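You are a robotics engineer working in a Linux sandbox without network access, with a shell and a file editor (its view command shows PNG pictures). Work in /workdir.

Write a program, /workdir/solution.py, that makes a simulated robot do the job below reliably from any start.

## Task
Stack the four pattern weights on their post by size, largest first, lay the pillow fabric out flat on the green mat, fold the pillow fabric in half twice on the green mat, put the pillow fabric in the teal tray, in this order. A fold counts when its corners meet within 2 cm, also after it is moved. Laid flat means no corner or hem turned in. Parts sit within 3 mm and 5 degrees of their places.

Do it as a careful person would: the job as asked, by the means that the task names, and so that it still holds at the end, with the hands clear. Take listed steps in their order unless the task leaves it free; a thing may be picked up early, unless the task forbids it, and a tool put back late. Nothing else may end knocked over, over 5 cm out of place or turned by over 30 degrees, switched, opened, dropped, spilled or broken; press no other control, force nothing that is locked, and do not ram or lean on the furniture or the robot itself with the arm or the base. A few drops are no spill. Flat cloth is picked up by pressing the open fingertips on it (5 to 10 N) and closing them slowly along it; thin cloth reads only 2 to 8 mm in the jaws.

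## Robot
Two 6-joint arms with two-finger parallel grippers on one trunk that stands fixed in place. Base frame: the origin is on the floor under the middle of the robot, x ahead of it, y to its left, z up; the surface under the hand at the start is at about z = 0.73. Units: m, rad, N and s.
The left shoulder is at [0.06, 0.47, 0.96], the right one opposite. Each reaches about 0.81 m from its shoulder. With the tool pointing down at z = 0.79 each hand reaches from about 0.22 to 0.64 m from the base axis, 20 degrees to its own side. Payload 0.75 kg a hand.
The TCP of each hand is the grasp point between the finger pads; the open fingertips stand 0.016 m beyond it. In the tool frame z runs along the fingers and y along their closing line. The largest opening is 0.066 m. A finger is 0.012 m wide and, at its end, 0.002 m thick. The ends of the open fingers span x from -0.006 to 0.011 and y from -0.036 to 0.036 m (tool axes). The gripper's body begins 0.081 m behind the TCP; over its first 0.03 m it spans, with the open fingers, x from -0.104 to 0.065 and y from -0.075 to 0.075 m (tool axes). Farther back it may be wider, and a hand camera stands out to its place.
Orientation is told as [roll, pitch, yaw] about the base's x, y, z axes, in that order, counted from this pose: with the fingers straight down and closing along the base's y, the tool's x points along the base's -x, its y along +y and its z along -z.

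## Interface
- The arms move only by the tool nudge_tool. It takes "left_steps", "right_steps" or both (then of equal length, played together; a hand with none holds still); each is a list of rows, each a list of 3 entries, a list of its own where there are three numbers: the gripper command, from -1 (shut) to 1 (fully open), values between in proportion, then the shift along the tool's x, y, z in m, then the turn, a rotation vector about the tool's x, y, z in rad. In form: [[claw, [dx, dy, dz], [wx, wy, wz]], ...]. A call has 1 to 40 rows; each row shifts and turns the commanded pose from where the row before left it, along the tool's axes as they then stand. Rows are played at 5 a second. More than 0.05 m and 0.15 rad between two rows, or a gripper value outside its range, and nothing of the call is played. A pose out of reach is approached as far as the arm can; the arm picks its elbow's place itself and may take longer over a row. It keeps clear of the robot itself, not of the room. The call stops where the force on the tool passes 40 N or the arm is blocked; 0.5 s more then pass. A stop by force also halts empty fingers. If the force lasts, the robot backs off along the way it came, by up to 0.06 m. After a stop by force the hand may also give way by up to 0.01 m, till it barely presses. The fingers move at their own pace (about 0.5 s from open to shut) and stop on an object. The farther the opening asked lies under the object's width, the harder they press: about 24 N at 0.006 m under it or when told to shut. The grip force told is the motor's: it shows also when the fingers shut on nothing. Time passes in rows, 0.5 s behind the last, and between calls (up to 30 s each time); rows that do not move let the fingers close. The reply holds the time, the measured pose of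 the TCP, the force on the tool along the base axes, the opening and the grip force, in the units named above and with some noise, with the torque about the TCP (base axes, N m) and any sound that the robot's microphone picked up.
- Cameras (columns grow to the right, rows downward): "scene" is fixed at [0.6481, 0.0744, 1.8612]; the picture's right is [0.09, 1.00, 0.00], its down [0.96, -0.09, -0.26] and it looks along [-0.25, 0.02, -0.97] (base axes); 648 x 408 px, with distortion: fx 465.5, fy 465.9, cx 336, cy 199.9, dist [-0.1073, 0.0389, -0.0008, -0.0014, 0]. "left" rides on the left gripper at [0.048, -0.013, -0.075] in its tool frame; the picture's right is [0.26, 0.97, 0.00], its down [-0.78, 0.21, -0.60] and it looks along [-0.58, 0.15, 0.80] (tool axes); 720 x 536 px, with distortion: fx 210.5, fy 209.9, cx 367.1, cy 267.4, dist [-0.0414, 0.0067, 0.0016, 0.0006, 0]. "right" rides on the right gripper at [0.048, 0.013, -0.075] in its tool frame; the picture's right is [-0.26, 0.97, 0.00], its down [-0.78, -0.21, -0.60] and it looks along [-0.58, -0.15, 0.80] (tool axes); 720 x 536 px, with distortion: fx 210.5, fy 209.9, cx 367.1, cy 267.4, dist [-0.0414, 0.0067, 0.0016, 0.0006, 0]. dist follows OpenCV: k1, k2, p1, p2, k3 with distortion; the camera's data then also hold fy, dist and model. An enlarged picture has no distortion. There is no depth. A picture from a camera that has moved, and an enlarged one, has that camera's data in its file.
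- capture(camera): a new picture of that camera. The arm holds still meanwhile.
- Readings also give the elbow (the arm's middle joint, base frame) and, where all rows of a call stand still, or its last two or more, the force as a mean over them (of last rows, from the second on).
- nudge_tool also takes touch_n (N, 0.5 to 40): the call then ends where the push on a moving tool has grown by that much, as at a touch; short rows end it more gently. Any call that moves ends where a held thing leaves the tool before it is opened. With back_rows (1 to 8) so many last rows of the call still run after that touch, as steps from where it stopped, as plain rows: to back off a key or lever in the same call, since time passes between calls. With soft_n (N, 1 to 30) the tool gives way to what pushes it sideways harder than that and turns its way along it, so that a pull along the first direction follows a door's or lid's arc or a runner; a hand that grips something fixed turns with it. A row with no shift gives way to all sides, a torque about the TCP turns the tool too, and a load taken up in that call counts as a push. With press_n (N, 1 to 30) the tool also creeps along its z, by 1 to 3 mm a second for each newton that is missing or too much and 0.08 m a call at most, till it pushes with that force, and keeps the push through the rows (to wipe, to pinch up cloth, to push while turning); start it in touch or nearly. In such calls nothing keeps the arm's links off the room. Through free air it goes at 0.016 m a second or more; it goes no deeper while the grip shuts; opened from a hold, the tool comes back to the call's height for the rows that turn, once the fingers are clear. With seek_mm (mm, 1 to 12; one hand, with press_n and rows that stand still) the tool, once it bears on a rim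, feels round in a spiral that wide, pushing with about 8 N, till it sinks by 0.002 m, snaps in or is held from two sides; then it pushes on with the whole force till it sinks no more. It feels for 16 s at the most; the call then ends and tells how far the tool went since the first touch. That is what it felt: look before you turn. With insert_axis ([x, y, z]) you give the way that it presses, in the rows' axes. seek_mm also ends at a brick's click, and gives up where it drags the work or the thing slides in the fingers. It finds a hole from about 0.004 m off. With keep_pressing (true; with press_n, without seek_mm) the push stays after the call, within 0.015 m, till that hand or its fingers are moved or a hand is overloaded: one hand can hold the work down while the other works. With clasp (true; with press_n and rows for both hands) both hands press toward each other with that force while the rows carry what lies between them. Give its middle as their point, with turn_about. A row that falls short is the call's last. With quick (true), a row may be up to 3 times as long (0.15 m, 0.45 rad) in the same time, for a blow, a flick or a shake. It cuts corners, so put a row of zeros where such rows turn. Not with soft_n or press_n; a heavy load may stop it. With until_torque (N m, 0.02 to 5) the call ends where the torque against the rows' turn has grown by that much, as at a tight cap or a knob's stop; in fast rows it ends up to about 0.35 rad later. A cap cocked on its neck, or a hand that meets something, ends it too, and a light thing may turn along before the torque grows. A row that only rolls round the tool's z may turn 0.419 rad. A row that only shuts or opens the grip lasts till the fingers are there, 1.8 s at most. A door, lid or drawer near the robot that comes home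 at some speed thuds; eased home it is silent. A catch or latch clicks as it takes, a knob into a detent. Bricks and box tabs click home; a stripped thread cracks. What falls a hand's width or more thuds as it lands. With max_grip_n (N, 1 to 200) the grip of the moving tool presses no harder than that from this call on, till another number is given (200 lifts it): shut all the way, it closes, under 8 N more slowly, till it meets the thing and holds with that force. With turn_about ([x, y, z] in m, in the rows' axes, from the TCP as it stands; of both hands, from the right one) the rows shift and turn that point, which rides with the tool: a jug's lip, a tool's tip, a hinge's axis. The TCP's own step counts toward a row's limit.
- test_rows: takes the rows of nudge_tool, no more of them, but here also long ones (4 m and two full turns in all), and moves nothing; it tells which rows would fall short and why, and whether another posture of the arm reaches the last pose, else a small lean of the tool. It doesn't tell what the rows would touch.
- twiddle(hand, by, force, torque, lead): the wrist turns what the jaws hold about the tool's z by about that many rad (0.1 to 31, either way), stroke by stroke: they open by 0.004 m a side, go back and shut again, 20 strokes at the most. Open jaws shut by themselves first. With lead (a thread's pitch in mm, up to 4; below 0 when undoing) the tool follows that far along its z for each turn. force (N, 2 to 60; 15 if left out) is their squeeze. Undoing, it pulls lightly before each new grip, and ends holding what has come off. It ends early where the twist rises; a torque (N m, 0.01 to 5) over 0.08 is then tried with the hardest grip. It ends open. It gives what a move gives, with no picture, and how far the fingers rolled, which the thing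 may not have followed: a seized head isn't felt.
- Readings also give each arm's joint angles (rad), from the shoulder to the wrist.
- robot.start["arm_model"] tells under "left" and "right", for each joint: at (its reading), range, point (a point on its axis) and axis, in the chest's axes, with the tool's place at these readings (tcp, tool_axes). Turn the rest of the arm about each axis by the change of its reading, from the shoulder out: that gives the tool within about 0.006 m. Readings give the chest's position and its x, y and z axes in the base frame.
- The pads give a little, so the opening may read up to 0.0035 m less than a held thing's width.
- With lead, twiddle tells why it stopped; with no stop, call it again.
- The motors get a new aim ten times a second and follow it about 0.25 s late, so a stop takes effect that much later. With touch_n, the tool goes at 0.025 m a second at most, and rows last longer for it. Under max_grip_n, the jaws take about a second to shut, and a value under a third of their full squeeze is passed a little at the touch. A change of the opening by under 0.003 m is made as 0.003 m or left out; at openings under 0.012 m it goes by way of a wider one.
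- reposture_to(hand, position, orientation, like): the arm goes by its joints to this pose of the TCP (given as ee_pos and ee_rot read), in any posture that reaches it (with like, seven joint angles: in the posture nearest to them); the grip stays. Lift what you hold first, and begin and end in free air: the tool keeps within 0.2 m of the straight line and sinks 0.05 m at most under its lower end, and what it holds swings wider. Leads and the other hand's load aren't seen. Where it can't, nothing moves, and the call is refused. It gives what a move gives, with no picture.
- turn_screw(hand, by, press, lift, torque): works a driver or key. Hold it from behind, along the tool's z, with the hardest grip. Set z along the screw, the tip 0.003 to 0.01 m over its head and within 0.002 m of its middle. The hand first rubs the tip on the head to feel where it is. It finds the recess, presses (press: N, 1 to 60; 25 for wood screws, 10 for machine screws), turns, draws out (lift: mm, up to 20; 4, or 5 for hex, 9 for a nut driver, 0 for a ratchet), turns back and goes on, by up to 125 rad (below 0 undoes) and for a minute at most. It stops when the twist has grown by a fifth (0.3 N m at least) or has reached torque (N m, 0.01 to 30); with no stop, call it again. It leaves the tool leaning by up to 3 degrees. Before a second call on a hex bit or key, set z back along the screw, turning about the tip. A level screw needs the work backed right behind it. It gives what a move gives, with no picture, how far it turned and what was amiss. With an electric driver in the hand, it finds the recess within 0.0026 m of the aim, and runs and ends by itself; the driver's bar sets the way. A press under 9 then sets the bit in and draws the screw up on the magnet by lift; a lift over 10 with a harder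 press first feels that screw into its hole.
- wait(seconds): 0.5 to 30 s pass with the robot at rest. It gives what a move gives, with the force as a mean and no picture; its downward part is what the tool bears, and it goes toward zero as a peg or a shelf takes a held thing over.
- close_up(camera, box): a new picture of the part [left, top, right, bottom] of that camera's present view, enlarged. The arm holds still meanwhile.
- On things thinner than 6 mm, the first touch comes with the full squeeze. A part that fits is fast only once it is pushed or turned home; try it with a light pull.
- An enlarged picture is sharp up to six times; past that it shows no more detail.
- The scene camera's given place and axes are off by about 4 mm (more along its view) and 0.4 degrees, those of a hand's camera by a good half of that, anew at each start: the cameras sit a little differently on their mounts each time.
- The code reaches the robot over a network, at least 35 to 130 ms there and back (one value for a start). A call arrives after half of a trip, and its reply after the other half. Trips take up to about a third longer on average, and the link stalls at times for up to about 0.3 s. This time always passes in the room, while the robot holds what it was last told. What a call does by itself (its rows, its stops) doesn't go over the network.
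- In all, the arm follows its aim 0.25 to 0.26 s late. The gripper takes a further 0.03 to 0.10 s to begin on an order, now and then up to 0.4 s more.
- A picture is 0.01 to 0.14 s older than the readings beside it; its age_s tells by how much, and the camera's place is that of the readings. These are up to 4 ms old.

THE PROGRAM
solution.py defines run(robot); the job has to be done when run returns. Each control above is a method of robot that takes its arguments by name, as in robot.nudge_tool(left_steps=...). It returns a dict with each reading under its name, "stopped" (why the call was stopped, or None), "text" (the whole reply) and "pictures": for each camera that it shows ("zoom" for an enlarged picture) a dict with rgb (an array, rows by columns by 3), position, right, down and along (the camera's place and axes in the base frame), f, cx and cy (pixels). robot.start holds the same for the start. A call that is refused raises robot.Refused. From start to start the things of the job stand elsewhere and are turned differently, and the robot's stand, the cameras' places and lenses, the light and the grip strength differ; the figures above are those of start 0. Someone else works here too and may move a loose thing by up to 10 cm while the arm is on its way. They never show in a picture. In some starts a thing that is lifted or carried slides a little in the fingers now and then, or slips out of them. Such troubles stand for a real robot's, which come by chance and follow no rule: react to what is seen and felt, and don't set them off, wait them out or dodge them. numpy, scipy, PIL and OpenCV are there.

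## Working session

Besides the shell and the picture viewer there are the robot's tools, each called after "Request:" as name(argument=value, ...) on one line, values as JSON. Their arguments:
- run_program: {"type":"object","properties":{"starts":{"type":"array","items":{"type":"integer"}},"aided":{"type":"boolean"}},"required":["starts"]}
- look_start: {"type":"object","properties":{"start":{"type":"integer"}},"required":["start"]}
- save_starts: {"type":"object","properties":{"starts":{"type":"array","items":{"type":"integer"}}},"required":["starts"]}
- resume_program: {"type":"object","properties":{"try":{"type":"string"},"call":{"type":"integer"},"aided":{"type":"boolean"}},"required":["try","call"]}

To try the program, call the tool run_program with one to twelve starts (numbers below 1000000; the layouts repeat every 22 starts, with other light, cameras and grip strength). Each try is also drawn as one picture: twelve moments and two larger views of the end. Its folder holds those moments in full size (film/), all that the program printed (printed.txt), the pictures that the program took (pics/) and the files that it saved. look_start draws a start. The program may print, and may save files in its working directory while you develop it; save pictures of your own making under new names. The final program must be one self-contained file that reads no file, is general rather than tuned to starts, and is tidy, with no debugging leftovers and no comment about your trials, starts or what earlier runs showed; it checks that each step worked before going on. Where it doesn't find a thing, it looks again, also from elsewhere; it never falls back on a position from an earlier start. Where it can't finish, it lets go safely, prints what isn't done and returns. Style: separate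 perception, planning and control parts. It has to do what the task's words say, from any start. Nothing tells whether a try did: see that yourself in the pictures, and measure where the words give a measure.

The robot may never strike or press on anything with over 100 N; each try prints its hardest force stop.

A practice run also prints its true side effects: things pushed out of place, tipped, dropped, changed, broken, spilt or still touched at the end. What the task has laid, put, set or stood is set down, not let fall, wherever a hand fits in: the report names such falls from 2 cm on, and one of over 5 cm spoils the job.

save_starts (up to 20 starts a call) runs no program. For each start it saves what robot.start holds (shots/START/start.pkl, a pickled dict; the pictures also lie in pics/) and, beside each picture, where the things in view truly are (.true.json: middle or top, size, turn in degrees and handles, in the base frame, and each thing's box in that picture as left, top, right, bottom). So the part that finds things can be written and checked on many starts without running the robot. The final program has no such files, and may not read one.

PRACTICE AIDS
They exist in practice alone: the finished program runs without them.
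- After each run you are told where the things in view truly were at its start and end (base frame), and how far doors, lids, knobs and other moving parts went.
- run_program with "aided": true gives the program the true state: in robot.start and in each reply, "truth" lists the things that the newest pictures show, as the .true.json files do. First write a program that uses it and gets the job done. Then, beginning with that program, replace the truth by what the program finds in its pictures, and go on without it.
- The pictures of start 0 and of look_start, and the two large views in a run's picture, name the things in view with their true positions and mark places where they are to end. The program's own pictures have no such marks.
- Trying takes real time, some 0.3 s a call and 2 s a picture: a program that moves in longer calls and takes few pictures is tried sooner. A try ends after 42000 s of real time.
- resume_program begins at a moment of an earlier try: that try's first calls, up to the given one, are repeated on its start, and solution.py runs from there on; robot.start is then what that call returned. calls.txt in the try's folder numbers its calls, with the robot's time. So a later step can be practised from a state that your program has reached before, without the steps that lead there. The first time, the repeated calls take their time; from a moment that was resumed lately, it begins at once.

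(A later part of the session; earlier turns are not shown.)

```bash
cd /workdir; grep -v "#dev" src/75_fabric.py; grep -n "corrcoef" src/*.py
```

```text
def look_at_fabric(rig, table):
    """The fabric's silhouette, from an enlarged picture of wherever it lies."""
    for _ in range(3):
        extent = fabric_extent(rig.scene_view())
        if extent is not None:
            top = TopView(rig.scene_view(above(extent.grown(0.05).corners)), extent.middle,
                          length(extent.size) / 2 + 0.05, 0.001, table.floor_at(extent.middle) + 0.003)
            for patch in fabric_patches(top):
                return Silhouette(top, patch)
    raise Mishap("the fabric is not to be seen")


def look_afresh(rig, table):
    """Take the hands out of the way and see how everything stands; tells the fabric's silhouette.

    Fabric that shows before the table's edge has come along on a finger, and is gripped lest it fall."""
    park(rig)
    survey(rig, table)
    seen = look_at_fabric(rig, table)
    nearest = seen.rim[np.argmin(seen.rim[:, 0])]
    if WORK_AREA.depth(nearest) < -0.02:
        rig.set_jaws({HANDS[int(nearest[1] < 0)]: FABRIC_GRIP})
        raise Mishap("the fabric has caught on a finger")
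    return seen


def take_tip(rig, table, hand, tip, bite, later):
    """Pinch a tip of the fabric after a close look at it; its middle line is to run in another direction later.

    Tells the grip."""
    arm, swing = rig.arms[hand], wrapped(bearing(later) - bearing(tip.inward))
    pose, cost = plan_bite(arm, table, tip, bite, swing)
    if cost > 10:
        raise Mishap("a tip of the fabric is out of reach")
    if not travel(rig, {hand: pose}, bite.opening):
        raise Mishap("a hand was stopped on its way")
    if table.vessel_at(tip.place) == "basket":
        return gather(rig, hand, pose)
    tip = tip_near(rig.hand_view(hand), tip)
    closer, cost = plan_bite(arm, table, tip, bite, swing)
    return grip_on(tip, pinch(rig, hand, closer if cost < 10 else pose))


def keep_one_layer(rig, hand):
    """Tell whether a pinch has a single layer; several would never fall apart, and are put down again."""
    if rig.opening(hand) < ONE_LAYER:
        return True
    rig.move({hand: raised(rig.goal(hand), -0.028)}, speed=0.1)
    let_go(rig, [hand], PLEAT_WIDTH)
    return False


def span_of(rig):
    return float(length(rig.goal("left").point - rig.goal("right").point))


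def hang_from(rig, hand, place):
    """Lift the fabric clear of everything by one hand, and bring it over a place."""
    arm, start = rig.arms[hand], rig.goal(hand)
    rig.move({hand: [reaching(arm, np.maximum(start.point, above(start.point, 0.15)), facing_of(start)),
                     reaching(arm, above(arm.within(start.point, 0.58), 0.56)),
                     reaching(arm, above(arm.within(place, 0.7), 0.55))]}, speed=0.24, rest=2)


def set_down(rig, table):
    """Lay whatever fabric the hands hold on the mat, and let go of it."""
    hands = [hand for hand in HANDS if rig.jaws[hand] <= FABRIC_GRIP]
    if len(hands) == 2:
        stations = [held_across(table.mat, -0.05, np.clip(span_of(rig), 0.22, 0.34), height) for height in (0.2, 0.02)]
        rig.move(plan_carry(rig.arms, table, {hand: facing_of(rig.goal(hand)) for hand in HANDS}, stations))
    elif hands:
        hand, = hands
        park(rig, [OTHER[hand]])
        hang_from(rig, hand, np.array([0.42, -0.15 * SIDE[hand]]))
        stations = [above(rig.goal(hand).point, 0.42)]
        stations += [above(table.mat.place((-0.05, SIDE[hand] * way)), height) for way, height in ((0.1, 0.1), (0.12, 0.02))]
        rig.move({hand: [reaching(rig.arms[hand], point) for point in stations]})
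    if hands:
        let_go(rig, hands, 0.05)


def hold_out(rig, table, spot, grips, way, stations):
    """Carry the held edge of the fabric through stations, as it is to be laid down going ahead (1) or back (-1)."""
    ahead, across = spot.axes.T
    facings = {hand: heading(bearing(-way * ahead - SIDE[hand] * across) + grips[hand].skew) for hand in HANDS}
    carry(rig, table, facings, [held_across(spot, *station) for station in stations], 0.15, rest=2)


def sight_hanging_tip(rig, hand, twist):
    """Turn the hanging fabric, bring its lowest tip to the height of a level hand, and find it; None if it is gone."""
    arm, holder = rig.arms[hand], rig.arms[OTHER[hand]]
    top = rig.goal(OTHER[hand]).point
    region = Rectangle(top[:2], np.full(2, 0.22), bearing(arm.outward(top)))
    rig.move({hand: side_pose(arm, above(top, 0.28), 0.2)}, jaws={hand: FULL_OPENING})
    tip = hanging_tip([rig.hand_view(hand)], region._replace(size=region.size * [0, 1]), (0.01, 0.42))
    if tip is None:
        return None
    rise = min(TABLE_Z + 0.15 - tip.point[2], TABLE_Z + 0.63 - top[2])
    height = tip.point[2] + rise - TABLE_Z
    facing = heading(bearing(holder.outward(top)) + twist)
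    rig.move({OTHER[hand]: reaching(holder, top + rise * UP, facing)}, rest=2)
    views = []
    for aside in (-0.13, 0.22, 0.03):
        rig.move({hand: side_pose(arm, above(top, height + 0.05), 0.15, SIDE[hand] * aside)}, rest=1)
        views.append(rig.hand_view(hand, np.concatenate([above(region.grown(-0.03).corners, height + way)
                                                         for way in (-0.05, 0.04)])))
    return hanging_tip(views, region, (max(height - 0.06, 0.08), height + 0.05))


def take_hanging_corner(rig, hand):
    """Take the lowest corner of the fabric that hangs from the other hand, once it is turned edgeways
    to the jaws. Tells the way from grip to grip."""
    arm, holder, twist = rig.arms[hand], OTHER[hand], 0.0
    clear = side_pose(arm, above(rig.goal(holder).point, 0.28), 0.2)
    rig.swing(hand, clear)
    for tolerance in (0.55, 0.65, 0.9, 1.6, 1.6, 1.6):
        tip = sight_hanging_tip(rig, hand, twist)
        if tip is None:
            twist = wrapped(2 * (twist + 0.7)) / 2
            continue
        askew = wrapped(2 * (tip.plane - bearing(arm.outward(tip.point)))) / 2
        twist = wrapped(2 * (twist - askew)) / 2 if abs(twist - askew) > 2.2 else twist - askew
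        if abs(askew) > tolerance:
            continue
        grip = tip.point + HANGING_GRIP.offset[0] * UP
        rig.move({hand: [side_pose(arm, grip, back) for back in (0.09, 0.03)]})
        rig.steer(hand, side_pose(arm, grip, -0.016))
        rig.set_jaws({hand: AIR_GRIP}, rows=3)
        if rig.opening(hand) > AIR_GRIP + 0.0003:
            chord, grip = span_of(rig), grip + 0.05 * UP
            aslant = grip + (chord - 0.04) * unit([0, SIDE[holder], 1])
            rig.move({hand: side_pose(arm, grip), holder: reaching(rig.arms[holder], aslant, facing_of(rig.goal(holder)))})
            rig.swing(hand, side_pose(arm, grip + 0.02 * UP, lean=0.4))
            return chord
        rig.set_jaws({hand: FULL_OPENING})
        rig.move({hand: side_pose(arm, grip, 0.12)})
    rig.swing(hand, side_pose(arm, clear.point, lean=0.3))
    raise Mishap("no corner of the fabric hangs free")


def trail_next_corner(rig, table, spot, keepers, chord):
    """Trail the fabric away from the robot, and let go with a hand that can then take a better corner.

    Tells that hand and the corner, or None for a hidden one."""
    hand, span = OTHER[keepers[0]], np.clip(chord - 0.012, 0.24, 0.44)
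    grips = {keepers[0]: HANGING_GRIP, hand: Grip(None, bearing(facing_of(rig.goal(hand))) + SIDE[hand] * np.pi / 2)}
    lane = Rectangle(np.array([0.3, spot.middle[1] / 2]), None, 0.0)
    hold_out(rig, table, lane, grips, 0, [(0.12, span - 0.01, 0.4), (0.0, span, 0.4)])
    hold_out(rig, table, lane, grips, 0, [(0.0, span, 0.37), (0.31, span, 0.09)])
    keeper, corner = next_corner(rig.arms, table, look_at_fabric(rig, table), {hand: rig.goal(hand).point for hand in HANDS}, keepers)
    hand = OTHER[keeper]
    carry(rig, table, {hand: facing_of(rig.goal(hand))}, [{hand: above(rig.goal(hand).point, 0.04)}])
    let_go(rig, [hand], 0.04)
    park(rig, [hand])
    return hand, corner


def shed(rig, table, spot, hand):
    """Stand the held hem on end under the hand that has just taken it, so that a flap that lay over it slides off."""
    carry(rig, table, {side: facing_of(rig.goal(side)) for side in HANDS},
          [{side: above(rig.goal(side).point, 0.14) for side in HANDS},
           {side: above(spot.place((-0.02, SIDE[side] * 0.06)), 0.55 if side == hand else 0.23) for side in HANDS}], rest=3)


def unfurl(rig, table, spot, hand):
    """Open out the fabric that a hand holds by any point. The other hand takes the corner that hangs lowest,
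    and one of them then takes the next corner. Till that gives them a long hem, they go on by turns."""
    grips = {}
    for _ in range(4):
        hang_from(rig, hand, np.array([0.44, 0.03 * SIDE[hand]]))
        chord, grips[OTHER[hand]] = take_hanging_corner(rig, OTHER[hand]), HANGING_GRIP
        keepers = [OTHER[hand], hand] if hand in grips else [OTHER[hand]]
        hand, corner = trail_next_corner(rig, table, spot, keepers, chord)
        if corner:
            grips[hand] = take_tip(rig, table, hand, corner, hem_bite(hand, -1), np.array([1.0, -SIDE[hand]]))
        if not (corner and keep_one_layer(rig, hand)):
            park(rig, [hand])
            hand = OTHER[hand]
            continue
        shed(rig, table, spot, hand)
        seen = lay_out(rig, table, spot, grips, -1, HEM_SPAN + 0.015)
        if seen.is_spread():
            return
        if seen.depth(rig.goal(hand).point) < -0.09:
            hand = OTHER[hand]
        let_go(rig, [OTHER[hand]], 0.04)
        park(rig, [OTHER[hand]])
    raise Mishap("the fabric shows no long hem")


def trail_out(rig, table, spot, grips, way, stations):
    """Hang the fabric up by the long hem in the hands and lower it through stations."""
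    carry(rig, table, {hand: facing_of(rig.goal(hand)) for hand in HANDS},
          [{hand: np.maximum(rig.goal(hand).point, above(rig.goal(hand).point, 0.14)) for hand in HANDS}])
    hold_out(rig, table, spot, grips, way, [(0.0, stations[0][1] - 0.005, 0.38), stations[0]])
    hold_out(rig, table, spot, grips, way, stations[1:])


def lay_out(rig, table, spot, grips, way, span=HEM_SPAN):
    """Lay the fabric on its spot by the long hem in the hands, going ahead (1) or back (-1), and let go
    if it has spread. Tells its silhouette before that."""
    trail_out(rig, table, spot, grips, way, [(way * (0.14 - short), span, height) for short, height in landing(0.3, 0.024)])
    seen = look_at_fabric(rig, table)
    if seen.is_spread():
        unpinch(rig, table, grips, hem_corners(*spot.corners[list(Silhouette.HEMS[way])], way))
    return seen


def take_hem(rig, table, spot, seen, way):
    """Take the far (1) or the near (-1) hem by both its ends; tells the grips."""
    ahead, across = spot.axes.T
    grips = {}
    for hand, corner in seen.hem(way).items():
        grips[hand] = take_tip(rig, table, hand, corner, hem_bite(hand, way), -way * ahead - SIDE[hand] * across)
        if len(grips) == 1:
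            rig.move({hand: shifted(rig.goal(hand), -0.03 * SIDE[hand] * across)})
    return grips


def turn_over(rig, table, spot, seen):
    """Lay the fabric on its other face: the far hem is trailed back to the near side."""
    grips = {hand: grip._replace(skew=grip.skew - SIDE[hand] * np.pi / 2) for hand, grip in take_hem(rig, table, spot, seen, 1).items()}
    trail_out(rig, table, spot, grips, -1, [(short - 0.14, HEM_SPAN, height) for short, height in landing(0.3, 0.03)])
    let_go(rig, HANDS, 0.04)


def flatten_corners(rig, table, seen):
    """Find the corners that stand up, and pinch their kinks the other way; tells whether there were any."""
    standing = []
    for hand, indices in zip(HANDS, ((0, 1), (2, 3))):
        travel(rig, {hand: plan_end_look(rig.arms[hand], seen, hand)}, FULL_OPENING, rest=1)
        for index in indices:
            corner = seen.corners()[index]
            view = rig.hand_view(hand, above(Rectangle(corner.place + 0.03 * corner.inward, np.full(2, 0.15), 0.0).corners))
            if corner_rise(view, rig.scene, seen, index) > 0.006:
                standing.append(index)
        park(rig, [hand])
    for index in standing:
        hand = HANDS[index < 2]
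        path = plan_flattening(rig.arms[hand], table, seen, index)
        if path and travel(rig, {hand: path[0]}, KINK_SPAN):
            if rig.move({hand: path[:-1]}, speed=0.08) and press_down(rig, {hand: path[-1]}):
                for opening in (0.003, KINK_SPAN + 0.004):
                    rig.set_jaws({hand: opening}, rows=6)
            lift_off(rig, [hand])
    return bool(standing)


def smooth(rig, table, seen):
    """Draw the fabric onto the mat, rub turned-in corners open, stretch slack lines and flatten standing corners.

    Tells its silhouette."""
    done, flattenings = [], 0
    while seen.is_spread():
        opened = seen.open_corners()
        slack = [line for line in (*seen.HEMS.values(), *seen.DIAGONALS)
                 if line not in done and seen.shortfall(line) > 0.012 and opened[list(line)].all()]
        tucked = [index for index in range(4) if index not in done and not opened[index]]
        if not seen.is_roughly_flat():
            break
        if table.mat.depth(seen.rim).min() < -0.003 and done.count("slid") < 2:
            done.append("slid")
            stroke(rig, table, plan_slide(table, seen), 7.5)
        elif tucked:
            done.append(tucked[0])
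            plan = plan_rub(rig.arms, table, seen, tucked[0])
            if plan:
                rub(rig, *plan)
        elif slack and opened.all():
            done.append(max(slack, key=seen.shortfall))
            stroke(rig, table, plan_stretch(seen, done[-1]))
        elif flattenings < 2 and flatten_corners(rig, table, seen):
            done, flattenings = [], flattenings + 1
        else:
            break
        seen = look_afresh(rig, table)
    return seen


def spread_out(rig, table, tried):
    """Get the fabric to lie flat on the mat, from whatever state it is in; tells its silhouette."""
    ways, choosy = [], 2
    for _ in range(12):
        seen, spot = smooth(rig, table, look_afresh(rig, table)), plan_spot(table)
        if table.mat.depth(seen.rim).min() > -0.003 and seen.is_flat() and plan_crease_grips(rig.arms, table, seen):
            return seen
        if rig.reading["t"] > PATIENCE:
            break
        way = plan_relay(rig.arms, table, seen, ways)
        ways.append(way)
        if way is None:
            hand, tip = plan_heap_grip(rig.arms, table, seen, tried)
            ways.clear()
            tried.append(tip.place)
            take_tip(rig, table, hand, tip, HEAP_BITE, tip.inward)
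            if table.vessel_at(tip.place) == "basket" or not choosy or keep_one_layer(rig, hand):
                unfurl(rig, table, spot, hand)
            else:
                choosy -= 1
        elif way == 0:
            turn_over(rig, table, spot, seen)
        elif not lay_out(rig, table, spot, take_hem(rig, table, spot, seen, way), way).is_spread():
            raise Mishap("a corner has slipped out")
    raise Mishap("the fabric does not lie flat")


src/20_fabric_view.py:55:                matches.append((np.corrcoef(ahead[both, 0], behind[both, 0])[0, 1], offset, slant))
src/20_fabric_view.py:274:        return -np.mean([np.corrcoef(seen[part].ravel(), figure[part].ravel())[0, 1]
```

```bash
cd /workdir; grep -v "#dev" src/60_calib.py; grep -v "#dev" src/35_reach.py; sed -n 35,62p src/20_fabric_view.py; sed -n 255,300p src/20_fabric_view.py; grep -n "overreach" -A16 src/30_arm.py | head -60
```

```text
# ============================================================================= job

def park(rig, hands=HANDS):
    """Take the hands up and to the sides, out of the scene camera's view of the table."""
    for _ in range(3):
        paths = {}
        for hand in hands:
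            arm, now = rig.arms[hand], rig.goal(hand)
            facing = heading(-SIDE[hand] * 1.2)
            end = Pose(above(arm.shoulder[:2] + 0.27 * facing, 0.27), hand_axes(facing))
            halfway = blend(now, end, 0.3)
            if rig.aim[hand][4] < 0 or abs(rig.aim[hand][3]) > 1.7:  # the wrist is bent back or turned over
                rig.move({hand: Pose(np.maximum(now.point, above(now.point, 0.16)), now.axes)})
                rig.swing(hand, end)
                halfway = end
            paths[hand] = [Pose(np.r_[halfway.point[:2], max(halfway.point[2], TABLE_Z + 0.18)], halfway.axes), end]
        if rig.move(paths, speed=0.23):
            return
    raise StepFailed("an arm is held up")


def calibrate(rig):
    """Find the mat, and correct the scene camera and both arms against its grid."""
    park(rig)
    mat = find_mat(rig.scene_view())
    if mat is None:
        raise StepFailed("the green mat is not to be seen")
    for _ in range(3):
        view = rig.scene_view(above(mat.grown(0.02).corners))
        pose = camera_pose_on_mat(view, mat)
        if pose is not None:
            view.pose = pose
            match_mat_outline([view], mat)
            rig.scene.pose = view.pose
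            break
    # Forward and sideways place, height, the hand's turn away from the arm's line, and its lean.
    stations = [(0.42, 0.16, 0.26, 0.2, 0.2), (0.35, 0.13, 0.06, 0.7, 0.0), (0.45, 0.13, 0.05, 1.3, 0.3),
                (0.55, 0.15, 0.10, 0.6, 0.6), (0.58, 0.24, 0.13, -0.3, 0.25), (0.50, 0.34, 0.14, -1.1, 0.0),
                (0.36, 0.34, 0.13, -1.0, 0.0), (0.33, 0.20, 0.10, -0.4, 0.3), (0.44, 0.16, 0.05, -0.9, 0.5),
                (0.36, 0.16, 0.14, 0.0, 0.1)]
    postures, views = ({hand: [] for hand in HANDS} for _ in range(2))
    for x, y, height, twist, lean in stations:
        goals = {}
        for hand, arm in rig.arms.items():
            place = np.array([x, SIDE[hand] * y])
            outward = arm.outward(place)
            facing = heading(bearing(outward) + SIDE[hand] * twist)
            goals[hand] = Pose(above(place, height), hand_axes(facing, lean, outward))
        rig.move(goals, rest=1)
        for hand, arm in rig.arms.items():
            view = rig.hand_view(hand)
            pose = camera_pose_on_mat(view, mat, far_off=not views[hand])
            if pose is not None:
                view.pose = pose
                postures[hand].append(rig.angles(hand))
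                views[hand].append(view)
                match_mat_outline(views[hand], mat)
                arm.calibrate(postures[hand], [view.pose for view in views[hand]])
    if min(map(len, views.values())) < 4:
        raise StepFailed("the hands' cameras cannot make out the mat's grid")
    return mat


def hand_shape(opening):
    """Points on the outside of a hand, from the point between its fingertips, in tool axes."""
    halves = [(0.005 + 0.38 * back, opening / 2 + 0.002 + 0.42 * back, back) for back in np.linspace(0, 0.063, 8)]
    halves += [(0.022, 0.076, 0.09), (0.022, 0.05, 0.09), (0.0, 0.076, 0.09), (0.035, 0.035, 0.19)]
    points = [(a * x, b * y, -back) for x, y, back in halves for a, b in product((-1, 1), repeat=2)]
    camera_and_mount = [(0.04, 0.089), (0.06, 0.089), (-0.075, 0.122), (-0.105, 0.11), (-0.118, 0.135)]
    return np.array(points + [(x, y, -back) for x, back in camera_and_mount for y in (-0.024, 0, 0.024)])


def clearance(obstacles, points, inside=None):
    """How far points lie from the nearest obstacle; the one given as `inside` is hollow."""
    least = np.full(points.shape[:-1], 1.0)
    for obstacle in obstacles:
        aside = obstacle.outline.depth(points) * (1 if obstacle is inside else -1)
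        least = np.minimum(least, np.maximum(aside, points[..., 2] - TABLE_Z - obstacle.height))
    return least


def has_room(table, pose, opening):
    """Whether a hand in a pose keeps clear of what stands on the table."""
    body = pose.point + hand_shape(opening) @ pose.axes.T
    return clearance(table.obstacles, body, table.vessels.get(table.vessel_at(pose.point))).min() > 0.004


def hand_pose(arm, point, facing=None, obstacles=(), opening=0.0, twist=0.0, level=False, inside=None, lean=(0, 0)):
    """The pose that gets the fingertips to a point clear of obstacles, as upright and as nearly
    facing a given way as can be; also what that costs, which is over 10 if it cannot be done.

    twist: how far the hand may be turned from that way.  level: both fingertips at one height.
    lean: the way that the fingers had best point, as long as their angle from upright."""
    outward = arm.outward(point)
    wanted = bearing(outward if facing is None else facing)
    leans = np.arange(-0.6, 1.5, 0.06)
    turns, ahead, aside = (part.ravel() for part in np.meshgrid(
        np.linspace(-twist, twist, 1 + 2 * int(twist / 0.1)), leans, [0.0] if level else np.linspace(-0.48, 0.48, 9)))
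    toward = heading(wanted + turns) if level else outward[None]
    toward = toward * np.where(toward @ outward < 0, -1, 1)[:, None]
    tilts = ahead[:, None] * toward[:, ::-1] * [1, -1] + aside[:, None] * toward
    axes = (Rotation.from_rotvec(np.c_[tilts, np.zeros(len(tilts))])
            * Rotation.from_rotvec((wanted + turns)[:, None] * UP)).as_matrix() @ TOOL_DOWN
    shape = hand_shape(opening)
    body = point + shape @ axes.transpose(0, 2, 1)
    over_table = (body[..., 2] - TABLE_Z)[:, shape[:, 2] < -0.05].min(1)
    gap = np.minimum(clearance(obstacles, body, inside).min(1), over_table)
    short = arm.overreach(point, axes)
    cost = (turns ** 2 + length(tilts + leftward(lean)) ** 2 + 6000 * np.maximum(0.018 - gap, 0) ** 2
            + 10 * (gap < 0) + (short > 0) * (20 + 1000 * short))
    best = np.argmin(cost)
    return Pose(np.asarray(point, float), axes[best]), cost[best]


def reaching(arm, point, facing=None):
    """An easy pose in free air."""
    return hand_pose(arm, point, facing)[0]


def side_pose(arm, point, back=0.0, aside=0.0, lean=1.4):
    """A nearly level hand in line with its arm, some way back from a point and swung aside about the shoulder."""
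    outward = heading(bearing(arm.outward(point)) + aside)
    place = arm.shoulder[:2] + (length(point[:2] - arm.shoulder[:2]) - back) * outward
    return Pose(np.r_[place, point[2]], hand_axes(outward, lean))


def facing_of(pose):
    """The way that a hand would face if it were stood upright."""
    return unit(leftward(-pose.axes[:2, 1]) - pose.axes[:2, 0])


def shifted(pose, shift):
    return Pose(pose.point + np.r_[shift, 0], pose.axes)


def raised(pose, height):
    return Pose(pose.point + height * UP, pose.axes)



def fabric_patches(top):
    """The parts of a map that show the print, largest first."""
    return top.patches(printed(top), 4e-4)


def mirror_line(view, place, across):
    """How far the fabric's middle line passes from a place, in a direction across it; None if it does not show.

    The print is mirrored about that line."""
    top = TopView(view, place, 0.09, 0.001, 0.002)
    figure, shown = print_of(top.rgb), cv2.erode(np.uint8(printed(top)), top.disc(0.004))
    layers, matches = np.dstack([figure, shown]), []
    for slant in np.linspace(-0.16, 0.16, 9):
        axes = heading(bearing(across) + slant + np.array([0, np.pi / 2]))
        strip = top.sample(place[:2] + millimetres(np.mgrid[-60:61, -50:51:2]) @ axes, layers)
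        for offset in range(-25, 26):
            ahead, behind = strip[63 + offset:96 + offset], strip[25 + offset:58 + offset][::-1]
            both = ahead[..., 1] * behind[..., 1] > 0.99
            if both.sum() > 250:
                matches.append((np.corrcoef(ahead[both, 0], behind[both, 0])[0, 1], offset, slant))
    score, offset, slant = max(matches, default=(0, 0, 0))
    log('NOTE axis', round(score, 2), offset, round(slant, 2))  #dev
    return 0.001 * offset if score > 0.6 else None


Tip = namedtuple("Tip", "place inward angle")

    return max(map(fit, np.linspace(-0.2, 0.2, 9)))


def uppermost_corner(views, corner, figure):
    """The corner of a packet's uppermost layer, found by laying the print of a flat corner on it; None if it does not show."""
    def surface(along, across, yaw, height, sag, curl, flap, arch):
        """The points of a corner, by the millimetre, that sags and then curls up toward its short hem, most at its tip.
        Its long hem arches just behind that."""
        rows, columns = grid = np.mgrid[:60, :36]
        slopes = (np.interp(rows, [19, 25, 41, 47], [curl, sag, sag, 0.0])
                  + flap * np.interp(rows, [19, 25], [1, 0]) * np.interp(columns, [0, 24], [1, 0]),
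                  arch * np.interp(rows, [0, 22, 44], [0, 1, 0]) * np.interp(columns, [19, 25], [1, 0]))
        losses, rises = np.swapaxes([np.flip(np.cumsum(np.flip([1 - np.cos(slope), np.sin(slope)], axis), axis), axis)
                                     for axis, slope in enumerate(slopes, 1)], 0, 1)
        places = (millimetres(grid + losses) + 0.001 * np.array([along, across])) @ corner.axes @ turn(yaw * UP)[:2, :2]
        return above(corner.place + places) + 0.001 * (height + rises.sum(0)[..., None]) * UP

    def misfit(shape):
        shown = [print_of(view.sample(surface(*shape))) for view in views]
        return -np.mean([np.corrcoef(seen[part].ravel(), figure[part].ravel())[0, 1]
                         for seen, part in product(shown, (np.s_[2:16, 2:18], np.s_[2:25, 2:36], np.s_[2:60, 2:36]))])

    def fit(curls):
        first = np.array(min((flat + rest + (0, 0) for rest in product((4, 8, 12, 16), (-0.4, -0.1, 0.2, 0.5), curls)), key=misfit))
        simplex = np.vstack([first, first + np.diag([1.5, 1.5, 0.04, 2, 0.15, 0.15, 0.2, 0.2])])
        return minimize(misfit, first, method="Nelder-Mead", options=dict(initial_simplex=simplex, xatol=0.01))

    nearer, farther = (print_place(views[0], corner, figure, first, first + 40)[0] for first in (45, 85))
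    log('NOTE ruck', round(nearer, 2), round(farther, 2))  #dev
    if nearer < 0.7 or farther < 0.56:  # the layer is rucked or turned back, and the next one shows in its place
        return None
    flat = print_place(views[0], corner, figure, 26, 76)[1:]
    best = min(fit(np.arange(-1, 0, 0.25)), fit(np.arange(0, 1.3, 0.25)), key=lambda result: result.fun)
    log('NOTE fit', round(-best.fun, 2), best.x[3:].round(1))  #dev
    return surface(*best.x)[0, 0] if best.fun < -0.76 else None


def fabric_extent(view):
    """A rectangle around the fabric, wherever it is on the table; None if it is not to be seen."""
    top = TopView(view, WORK_AREA.middle, 0.75, 0.002, 0.02)
    patches = [patch for patch in fabric_patches(top)
               if top.area(patch) > 0.004 and WORK_AREA.depth(top.places[patch].mean(0)) > 0]
    return Rectangle.around(top.outline(patches[0])) if patches else None


# The lowest point of hanging fabric, and the bearing along which the fabric lies flat just above it.
100:    def overreach(self, point, axes):
101-        """By how much the wrist would have to go beyond its reach."""
102-        lowest = self.limits[1, 1] - 0.025
103-        stretched = [(lowest, bend) for bend in np.linspace(1.7, 0.7, 6)] + [(lowest - k / 6, 0.7) for k in range(1, 8)]
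104-        tips = [self.tip_pose(np.array([bearing(self.outward(point)), lift, bend, 0, 0.5, 0])) for lift, bend in stretched]
105-        farthest = np.array([tip.point - self.hand_length * tip.axes[:, 2] for tip in tips]) - self.shoulder
106-        wrist = point - self.hand_length * axes[..., 2] - self.shoulder
107-        return length(wrist[..., :2]) - np.interp(wrist[..., 2], farthest[:, 2], length(farthest[:, :2]))
108-
109-    def within(self, place, radius):
110-        """A place, drawn in toward the shoulder if it lies farther out than a radius."""
111-        return self.shoulder[:2] + self.outward(place) * min(radius, length(place[:2] - self.shoulder[:2]))
112-
113-    def outward(self, place):
114-        return unit(np.asarray(place)[:2] - self.shoulder[:2])
115-
116-
```

```bash
cd /workdir; grep -l "meet the robot's body" runs/1[5-7][0-9]_start*/log.txt | while read f; do echo $f $(grep -c "meet the robot's body" $f); done; ls runs/171_start273/ runs/171_start273/film | head -40
```

```text
runs/151_start63/log.txt 4
runs/154_start171/log.txt 1
runs/154_start96/log.txt 6
runs/169_start250/log.txt 1
runs/170_start258/log.txt 3
runs/171_start267/log.txt 1
runs/171_start273/log.txt 5
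runs/171_start273/:
calls.txt
film
film.png
log.txt
pics
printed.txt
solution.py
state.pkl
views.pkl

runs/171_start273/film:
00_0s.png
01_31s.png
02_58s.png
03_85s.png
04_121s.png
05_150s.png
06_195s.png
07_236s.png
08_285s.png
09_309s.png
10_331s.png
11_354s.png
```

```bash
cd /workdir; for f in runs/151_start63 runs/154_start171 runs/154_start96 runs/169_start250 runs/170_start258 runs/171_start267; do echo == $f; grep -B2 -A2 "meet the robot's body" $f/log.txt | grep -v STOP | cut -c1-230 | head -16; tail -2 $f/log.txt | cut -c1-120; done; grep -n -i "mat" runs/171_start273/log.txt | head -5 | cut -c1-200
```

```text
== runs/151_start63
[432 611s 2409r] NOTE size [15,9] 1.0
[433 619s 2414r] NOTE near [-6,-1,0]
[435 621s 2419r]    >> nudge_tool ["left hand out of reach, approached as far as the arm can: row 2 (row 2: the arm would meet the robot's body; short by 0.013 m and 0.035 rad)"]
[435 621s 2419r] NOTE MISHAP a hand was stopped on its way
[436 622s 2427r]    >> nudge_tool ["left hand out of reach, approached as far as the arm can: row 1 (row 1: the arm would meet the robot's body; short by 0.021 m and 0.105 rad)"]
[437 623s 2431r]    >> nudge_tool ["left hand out of reach, approached as far as the arm can: row 1 (row 1: the arm would meet the robot's body; short by 0.026 m and 0.105 rad)"]
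[439 625s 2438r]    >> nudge_tool ["left hand out of reach, approached as far as the arm can: row 1 (row 1: the arm would meet the robot's body; short by 0.025 m and 0.122 rad)"]
[439 625s 2438r] NOTE FAILED an arm is held up
[439 625s 2438r] NOTE FAILED an arm is held up
[439 625s 2438r] end
== runs/154_start171
[502 678s 1844r] NOTE tip [222,435,355,5][1,0,2]
[502 678s 1844r] NOTE 27
[503 680s 1848r]    >> nudge_tool ["left hand out of reach, approached as far as the arm can: row 3 (row 3: the arm would meet the robot's body; short by 0.016 m and 0.0 rad)"]
[506 684s 1860r]    >> nudge_tool ["left hand out of reach, approached as far as the arm can: row 11 (row 11: the arm can't take that pose from this posture; short by 0.007 m and 0.035 rad)"]
[1286 1812s 4436r] NOTE FAILED time
[1286 1812s 4436r] end
== runs/154_start96
[201 233s 459r] NOTE oooo 40 -58
[201 233s 459r] NOTE stretch 1 3
[203 240s 463r]    >> nudge_tool ["left hand out of reach, approached as far as the arm can: row 3 (row 3: the arm would meet the robot's body; short by 0.006 m and 0.0 rad)"]
[204 241s 464r]    >> nudge_tool ["left hand out of reach, approached as far as the arm can: row 1 (row 1: the arm would meet the robot's body; short by 0.012 m and 0.017 rad)"]
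[205 243s 467r]    left [0.2185 0.1419 0.7431] err [-0.8  3.5 -4.5] [0.8 0.4 0.8] F [2.9, -4.4, -1.3] o 0.0067 q [ 1.12  0.51  1.96 -0.04  0.74  0.05]
[205 243s 467r]    right [ 0.5815 -0.1557  0.7318] err [-1.9  9.4  0.1] [ 0.4 -0.2  1. ] F [-7.9, -2.5, 8.5] o 0.0052 q [ 0.51  1.12  0.75  0.02  1.17 -0.02]
[206 244s 469r]    >> nudge_tool ["left hand out of reach, approached as far as the arm can: row 2 (row 2: the arm would meet the robot's body; short by 0.004 m and 0.017 rad)"]
[206 244s 469r]    left [0.2182 0.1381 0.7442] err [0. 0. 0.] [0. 0. 0.] F [-0.9, 1.8, 0.6] o 0.0067 q [ 1.12  0.51  1.95 -0.04  0.74  0.05]
--
[213 249s 479r] NOTE rub 3 True
[216 257s 484r]    right [0.4538 0.0035 0.7319] err [ 4.1  4.2 13. ] [ 1.2 -0.8 -0.4] F [3.9, 4.0, 17.3] o 0.0056 q [ 0.85  1.16  0.69  0.01  1.21 -0.02]
[217 258s 487r]    >> nudge_tool ["left hand out of reach, approached as far as the arm can: row 3 (row 3: the arm would meet the robot's body; short by 0.005 m and 0.0 rad)"]
[218 259s 488r]    >> nudge_tool ["left hand out of reach, approached as far as the arm can: row 1 (row 1: the arm would meet the robot's body; short by 0.011 m and 0.0 rad)"]
[219 261s 491r]    >> nudge_tool ["left hand out of reach, approached as far as the arm can: row 5 (row 5: the arm would meet the robot's body; short by 0.004 m and 0.0 rad)"]
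[224 266s 497r] post [ 0.559  -0.3504] 0.83 ('off', [0.9, 1.2], 0.772)
[1365 1864s 4277r] NOTE FAILED time
[1365 1864s 4277r] end
== runs/169_start250
[397 604s 1485r]    right [ 0.4807 -0.0331  0.7317] err [ 4.2  2.5 12.6] [ 0.6 -0.6 -0.2] F [-6.5, -7.0, 17.2] o 0.006 q [ 0.79  1.16  0.67  0.01  1.22 -0.02]
[399 607s 1497r]    left [0.2879 0.117  0.7312] err [2.1 0.2 0.1] [-0.2 -0.2  0. ] F [-2.5, 4.3, 6.9] o 0.0062 q [ 0.99  0.63  1.76 -0.04  0.79  0.02]
[400 609s 1507r]    >> nudge_tool ["left hand out of reach, approached as far as the arm can: row 9 (row 9: the arm would meet the robot's body; short by 0.008 m and 0.0 rad)"]
[405 615s 1513r] post [ 0.5581 -0.3608] 0.79 ('off', [0.1, 1.2], 0.772)
[458 686s 1681r] NOTE FAILED time
[458 686s 1681r] end
== runs/170_start258
[985 1433s 4501r] NOTE relay None
[987 1440s 4516r] closer [0. 0. 0.] 0.0
[988 1441s 4518r]    >> nudge_tool ["right hand out of reach, approached as far as the arm can: row 1 (row 1: the arm would meet the robot's body; short by 0.004 m and 0.0 rad)"]
[991 1448s 4534r]    >> nudge_tool ["right hand out of reach, approached as far as the arm can: row 1 (row 1: the arm would meet the robot's body; short by 0.017 m and 0.017 rad)"]
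[991 1448s 4534r] PINCHED right 0.0076
[992 1448s 4535r] NOTE layers
[994 1450s 4539r]    >> nudge_tool ["right hand out of reach, approached as far as the arm can: row 1 (row 1: the arm would meet the robot's body; short by 0.014 m and 0.017 rad)"]
[1000 1457s 4555r] post [ 0.5358 -0.3055] 0.69 ('off', [-1.2, -0.5], 0.772)
[1293 1629s 5131r] NOTE FAILED the fabric is not to be seen
[1293 1629s 5131r] end
== runs/171_start267
[302 444s 1555r]    left [0.3291 0.2477 0.7344] err [ 2.4 -2.   2.7] [-0.4 -0.5 -0. ] F [-3.2, 5.1, 10.3] o 0.0054 q [ 0.96  0.43  2.34 -1.13  0.46  1.68]
[303 445s 1559r]    left [0.3282 0.2485 0.7351] err [ 1.5 -1.3  1.1] [-0.2  0.  -0.1] F [1.0, -0.7, -2.5] o 0.0061 q [ 0.96  0.42  2.34 -1.1   0.46  1.65]
[304 447s 1570r]    >> nudge_tool ["left hand out of reach, approached as far as the arm can: row 8 (row 8: the arm would meet the robot's body; short by 0.008 m and 0.0 rad)"]
[309 453s 1579r] post [ 0.5809 -0.2838] 0.8 ('off', [-0.1, 1.2], 0.772)
[872 1335s 4023r] NOTE FAILED time
[872 1335s 4024r] end
```

View /workdir/runs/171_start273/film/11_354s.png

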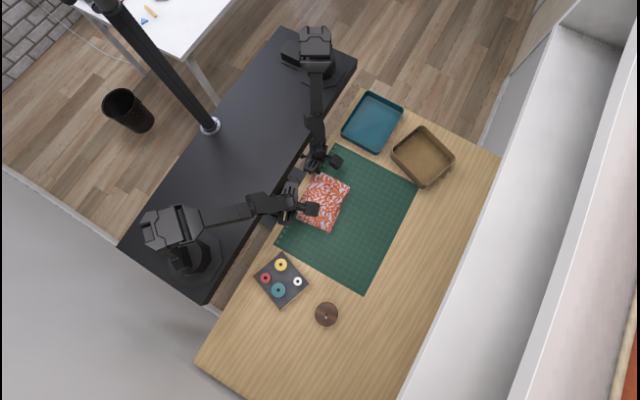

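```bash
cd /workdir; head -30 tmp/t3.py; echo ------; head -30 tmp/t2.py; echo -----; head -30 tmp/ff.py
```

```text
import re,glob
import numpy as np
for f in sorted(glob.glob('runs/1[5-7]*/log.txt')):
    if f[5:8] in ('151',): continue
    R=open(f).read().split('\n'); L=[l.split('] ',1)[-1] for l in R]
    if not R[0].startswith('['): continue
    full=int(R[0].split()[1][:-1])<20
    if not full: continue
    fold=None;st=0;k=0;ruck='';folds=[]
    for i,l in enumerate(L):
        if l.startswith('NOTE FLAT'): k+=1; folds=[]; ruck=''; tray=False
        m=re.match(r'NOTE FOLD(\[\d+,\[.*)',l)
        if m and k: folds.append(eval(m.group(1)))
        if l.startswith('NOTE ruck'): ruck=l[5:]
        if l.startswith('NOTE fit'): ruck+=' '+' '.join(l.split()[1:3])
        if l.startswith('NOTE in '): tray=True
        if l.startswith('NOTE MISHAP') and folds:
            if not tray:
                C=np.array(folds[-1][1:]); D=np.linalg.norm(C[:,None]-C[None],axis=-1)
                w=[np.delete(np.delete(D,j,0),j,1).max() for j in range(4)]; j=int(np.argmin(w))
                print(f[5:-8],R[i].split()[0][1:],k,l.split()[-1],[g[0] for g in folds][:7],'others',round(w[j]),'odd',(C[j]-np.delete(C,j,0).mean(0)).round().astype(int).tolist(),ruck)
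            folds=[]
------
import re,glob
import numpy as np
for f in sorted(glob.glob('runs/1[4-7]*/log.txt')):
    L=[l.split('] ',1)[-1] for l in open(f).read().split('\n')]
    pin=[];fold=None;folds=[];st=0
    for i,l in enumerate(L):
        if l.startswith('NOTE FLAT') or l.startswith('NOTE MISHAP'): pin=[];st=0
        m=re.match(r'NOTE FOLD(\[\d+,\[.*)',l)
        if m: prev,fold=fold,eval(m.group(1)); st=1
        if st==1 and l.startswith('PINCHED'): pin.append(round(1000*float(l.split()[2]),1))
        if re.match(r'NOTE in -?\d',l) and pin and prev:
            print(f[5:-8],pin,prev[0],'->',fold[0],l); pin=[]
-----
import re,glob,collections
R=collections.defaultdict(list)
for f in sorted(glob.glob('runs/1[5-7]*/log.txt')):
    L=open(f).read().split('\n'); ev=[]
    for l in L:
        m=re.match(r'\[\d+ (\d+)s \d+r\] NOTE (FLAT|MISHAP|DONE|FAILED|relay)(.*)',l)
        if m: ev.append((int(m.group(1)),m.group(2),m.group(3).strip()))
    ts=[int(m.group(1)) for l in L for m in [re.match(r'\[\d+ (\d+)s',l)] if m]
    if not ts or min(ts)>20 or not ev: continue
    t0=ev[0][0]
    ev=[e for e in ev if e[1]!='relay']
    fl=[i for i,e in enumerate(ev) if e[1]=='FLAT']
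    if fl:
        i=fl[0]; o='?'
        if i+1<len(ev):
            e=ev[i+1]; o='OK' if e[1]=='DONE' else 'F1' if e[0]-ev[i][0]<50 else e[2].split()[-1]
        R[f[5:8]].append(f'{ev[i][0]-t0}:{o}')
    else: R[f[5:8]].append(f'>{max(ts)-t0}')
for k,v in R.items(): print(k,*v)
```

```bash
cd /workdir; for p in "267 173 192" "272 151 170" "268 859 878" "274 626 645"; do set -- $p; echo == $1; awk -v a=$2 -v b=$3 '{n=substr($1,2)+0; if(n>=a && n<=b) print}' runs/171_start$1/log.txt | grep -vE "post|tray|basket" | cut -c1-230; done
```

```text
== 267
[173 246s 738r] cost 3.0814879110195774e-31 [0.4402 0.227  0.731 ] [-0.  0. -1.]
[173 246s 738r] cost 3.0814879110195774e-31 [ 0.4533 -0.1463  0.731 ] [ 0. -0. -1.]
[173 246s 738r] NOTE FLAT 246 -1.0
[173 246s 738r] NOTE P 
[173 246s 738r] cost 3.0814879110195774e-31 [0.4402 0.227  0.731 ] [-0.  0. -1.]
[173 246s 738r] cost 3.0814879110195774e-31 [ 0.4533 -0.1463  0.731 ] [ 0. -0. -1.]
[176 250s 743r] NOTE axis 0.86 0 0.0
[177 250s 743r] NOTE axis 0.78 2 -0.04
[178 252s 748r]    left [0.439  0.2259 0.7308] err [ 5.9 -2.6  3.9] [-0.4 -0.7 -0. ] F [0.6, 0.2, 15.2] o 0.0479 q [ 0.57  0.64  1.74  0.03  0.74 -0.98]
[178 252s 748r]    right [ 0.4498 -0.1438  0.7312] err [3.9 2.5 5.7] [ 0.2 -0.5 -0.3] F [2.6, 1.4, 12.1] o 0.0472 q [ 0.72  0.82  1.37 -0.01  0.95 -0.85]
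[180 263s 806r] PINCHED left 0.0022
[181 263s 807r] PINCHED right 0.0025
[185 267s 828r] HANG
[185 267s 828r]    fabric [[0.566, -0.176, 0.75], [0.565, 0.257, 0.752], [0.553, 0.278, 0.78], [0.573, -0.155, 0.748]] open 0.12 top 0.908 {}
[192 275s 867r]    fabric [[0.457, -0.185, 0.731], [0.446, 0.254, 0.736], [0.429, 0.272, 0.731], [0.462, -0.165, 0.731]] open 0.52 top 0.746 {}
[192 275s 867r]    seen 0.0704 Rectangle(middle=array([0.393 , 0.0363]), size=array([0.1665, 0.4576]), yaw=np.float64(0.03688414443564935))
[192 275s 867r] NOTE FOLD[11,-439,-5][33,-437,0]
[192 275s 867r] NOTE size [12,23] 1.045
[192 275s 867r] NOTE ends [[0.96, 26.0, 10.0], [0.26, 0.0, 5.0]]
[192 275s 867r] NOTE MISHAP the fabric's corners do not meet
== 272
[151 218s 681r] cost 3.0814879110195774e-31 [0.4578 0.1491 0.731 ] [-0.  0. -1.]
[151 218s 681r] cost 3.0814879110195774e-31 [ 0.4979 -0.2191  0.731 ] [ 0. -0. -1.]
[151 218s 681r] NOTE FLAT 218 -1.0
[151 218s 681r] NOTE P 
[151 218s 681r] cost 3.0814879110195774e-31 [0.4578 0.1491 0.731 ] [-0.  0. -1.]
[151 218s 681r] cost 3.0814879110195774e-31 [ 0.4979 -0.2191  0.731 ] [ 0. -0. -1.]
[154 223s 685r] NOTE axis 0.76 -2 -0.04
[155 223s 686r] NOTE axis 0.82 -1 0.0
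[156 225s 692r]    left [0.4589 0.1478 0.7313] err [ 4.  -0.3  6.2] [-0.2 -0.7  0. ] F [-1.1, 2.5, 14.0] o 0.0467 q [ 0.69  0.92  1.16 -0.05  1.1  -0.74]
[156 225s 692r]    right [ 0.4993 -0.2166  0.7314] err [3.8 0.7 6. ] [ 0.2 -0.7  0. ] F [-0.4, -1.8, 15.4] o 0.047 q [ 0.49  0.86  1.28  0.    1.02 -1.19]
[158 236s 761r] PINCHED left 0.002
[159 236s 763r] PINCHED right 0.002
[163 240s 789r] HANG
[163 240s 789r]    fabric [[0.661, -0.246, 0.752], [0.606, 0.179, 0.753], [0.592, 0.202, 0.766], [0.658, -0.224, 0.755]] open 0.15 top 0.904 {}
[170 249s 833r]    fabric [[0.509, -0.277, 0.731], [0.481, 0.162, 0.733], [0.471, 0.18, 0.731], [0.53, -0.254, 0.731]] open 0.53 top 0.748 {}
[170 249s 833r]    seen 0.0712 Rectangle(middle=array([ 0.4251, -0.0441]), size=array([0.1721, 0.4567]), yaw=np.float64(0.10489850316307453))
[170 249s 833r] NOTE FOLD[28,-439,-2][59,-434,0]
[170 249s 833r] NOTE size [17,22] 1.056
[170 249s 833r] NOTE ends [[0.75, 24.0, 13.0], [0.95, 9.0, 18.0]]
[170 249s 833r] NOTE MISHAP the fabric's corners do not meet
== 268
[859 1323s 3413r]    fabric [[0.598, 0.195, 0.734], [0.678, -0.223, 0.745], [0.384, -0.286, 0.734], [0.299, 0.131, 0.731]] open 0.97 top 0.745 {}
[859 1323s 3413r]    seen 0.1317 Rectangle(middle=array([ 0.4824, -0.0574]), size=array([0.3195, 0.4391]), yaw=np.float64(0.2183197210256479))
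[859 1323s 3413r]    GAPS [425, 300, 425, 305, 526, 518]
[859 1323s 3413r] NOTE oooo 7 -3
[859 1323s 3414r] cost 3.0814879110195774e-31 [0.4479 0.1203 0.731 ] [-0.  0. -1.]
[859 1323s 3414r] cost 3.0814879110195774e-31 [ 0.5207 -0.239   0.731 ] [ 0. -0. -1.]
[859 1323s 3414r] NOTE FLAT 1323 -1.0
[859 1323s 3414r] NOTE P 
[859 1323s 3414r] cost 3.0814879110195774e-31 [0.4479 0.1203 0.731 ] [-0.  0. -1.]
[859 1323s 3414r] cost 3.0814879110195774e-31 [ 0.5207 -0.239   0.731 ] [ 0. -0. -1.]
[862 1330s 3418r] NOTE axis 0.8 -2 -0.04
[863 1330s 3419r] NOTE axis 0.9 -5 -0.04
[864 1332s 3421r]    left [0.4467 0.1185 0.7311] err [ 2.5 -0.3  6. ] [-0.4 -0.5  0.1] F [1.0, 0.0, 15.7] o 0.0483 q [ 0.71  0.88  1.24  0.04  1.01 -0.65]
[864 1332s 3421r]    right [ 0.5256 -0.2371  0.731 ] err [2.4 2.2 6. ] [ 0.2 -0.5  0.1] F [-7.1, -3.6, 14.1] o 0.0473 q [ 0.48  0.93  1.14 -0.04  1.11 -1.34]
[866 1341s 3460r] PINCHED left 0.002
[867 1341s 3462r] PINCHED right 0.002
[871 1344s 3480r] HANG
[871 1344s 3480r]    fabric [[0.612, 0.208, 0.759], [0.697, -0.209, 0.759], [0.65, -0.244, 0.765], [0.576, 0.184, 0.75]] open 0.17 top 0.903 {}
[878 1353s 3512r]    fabric [[0.456, 0.173, 0.739], [0.552, -0.244, 0.744], [0.53, -0.278, 0.731], [0.462, 0.155, 0.734]] open 0.52 top 0.755 {}
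[878 1353s 3512r]    seen 0.071 Rectangle(middle=array([ 0.4291, -0.072 ]), size=array([0.1692, 0.4584]), yaw=np.float64(0.21829760014384342))
[878 1353s 3512r] NOTE FOLD[-96,417,-5][-68,433,3]
[878 1353s 3512r] NOTE size [14,23] 1.053
[878 1353s 3512r] NOTE ends [[0.65, 17.0, 17.0], [0.99, 9.0, 10.0]]
[878 1353s 3512r] NOTE MISHAP the fabric's corners do not meet
== 274
[626 914s 3037r]    fabric [[0.325, 0.218, 0.734], [0.33, -0.209, 0.74], [0.631, -0.215, 0.731], [0.634, 0.221, 0.733]] open 0.99 top 0.74 {}
[626 914s 3037r]    seen 0.134 Rectangle(middle=array([0.4891, 0.0004]), size=array([0.3236, 0.4438]), yaw=np.float64(-0.017710820197353958))
[626 914s 3037r]    GAPS [427, 301, 436, 309, 530, 526]
[626 914s 3037r] NOTE oooo 10 4
[626 914s 3038r] cost 3.0814879110195774e-31 [0.4853 0.1813 0.731 ] [ 0.  0. -1.]
[626 914s 3038r] cost 3.0814879110195774e-31 [ 0.484 -0.191  0.731] [-0. -0. -1.]
[626 914s 3038r] NOTE FLAT 914 1.0
[626 914s 3038r] NOTE P 
[626 914s 3038r] cost 3.0814879110195774e-31 [0.4853 0.1813 0.731 ] [ 0.  0. -1.]
[626 914s 3038r] cost 3.0814879110195774e-31 [ 0.484 -0.191  0.731] [-0. -0. -1.]
[629 920s 3042r] NOTE axis 0.78 1 0.0
[630 920s 3042r] NOTE axis 0.85 1 0.0
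[631 922s 3045r]    left [0.4865 0.1799 0.7301] err [ 2.7 -3.3  4.7] [-0.4 -0.4 -0.1] F [0.3, -0.8, 11.6] o 0.0479 q [ 0.62  0.82  1.37 -0.01  0.89 -0.92]
[631 922s 3045r]    right [ 0.4842 -0.1914  0.7322] err [4.7 3.8 6.8] [ 0.2 -0.7  0.1] F [-0.3, 0.6, 13.7] o 0.0482 q [ 0.59  0.85  1.3  -0.02  1.04 -0.98]
[633 931s 3089r] PINCHED left 0.0022
[634 931s 3090r] PINCHED right 0.0018
[638 935s 3106r] HANG
[638 935s 3106r]    fabric [[0.61, 0.227, 0.765], [0.613, -0.201, 0.753], [0.631, -0.222, 0.759], [0.637, 0.213, 0.756]] open 0.15 top 0.908 {}
[645 943s 3135r]    fabric [[0.482, 0.235, 0.731], [0.491, -0.203, 0.731], [0.496, -0.217, 0.731], [0.502, 0.219, 0.733]] open 0.53 top 0.751 {}
[645 943s 3135r]    seen 0.0726 Rectangle(middle=array([0.4361, 0.0069]), size=array([0.1743, 0.4544]), yaw=np.float64(-0.012684636272047412))
[645 943s 3135r] NOTE FOLD[-9,438,0][6,436,2]
[645 943s 3135r] NOTE size [19,19] 1.077
[645 943s 3135r] NOTE ends [[0.95, 9.0, 9.0], [0.79, 25.0, 13.0]]
[645 943s 3135r] NOTE MISHAP the fabric's corners do not meet
```

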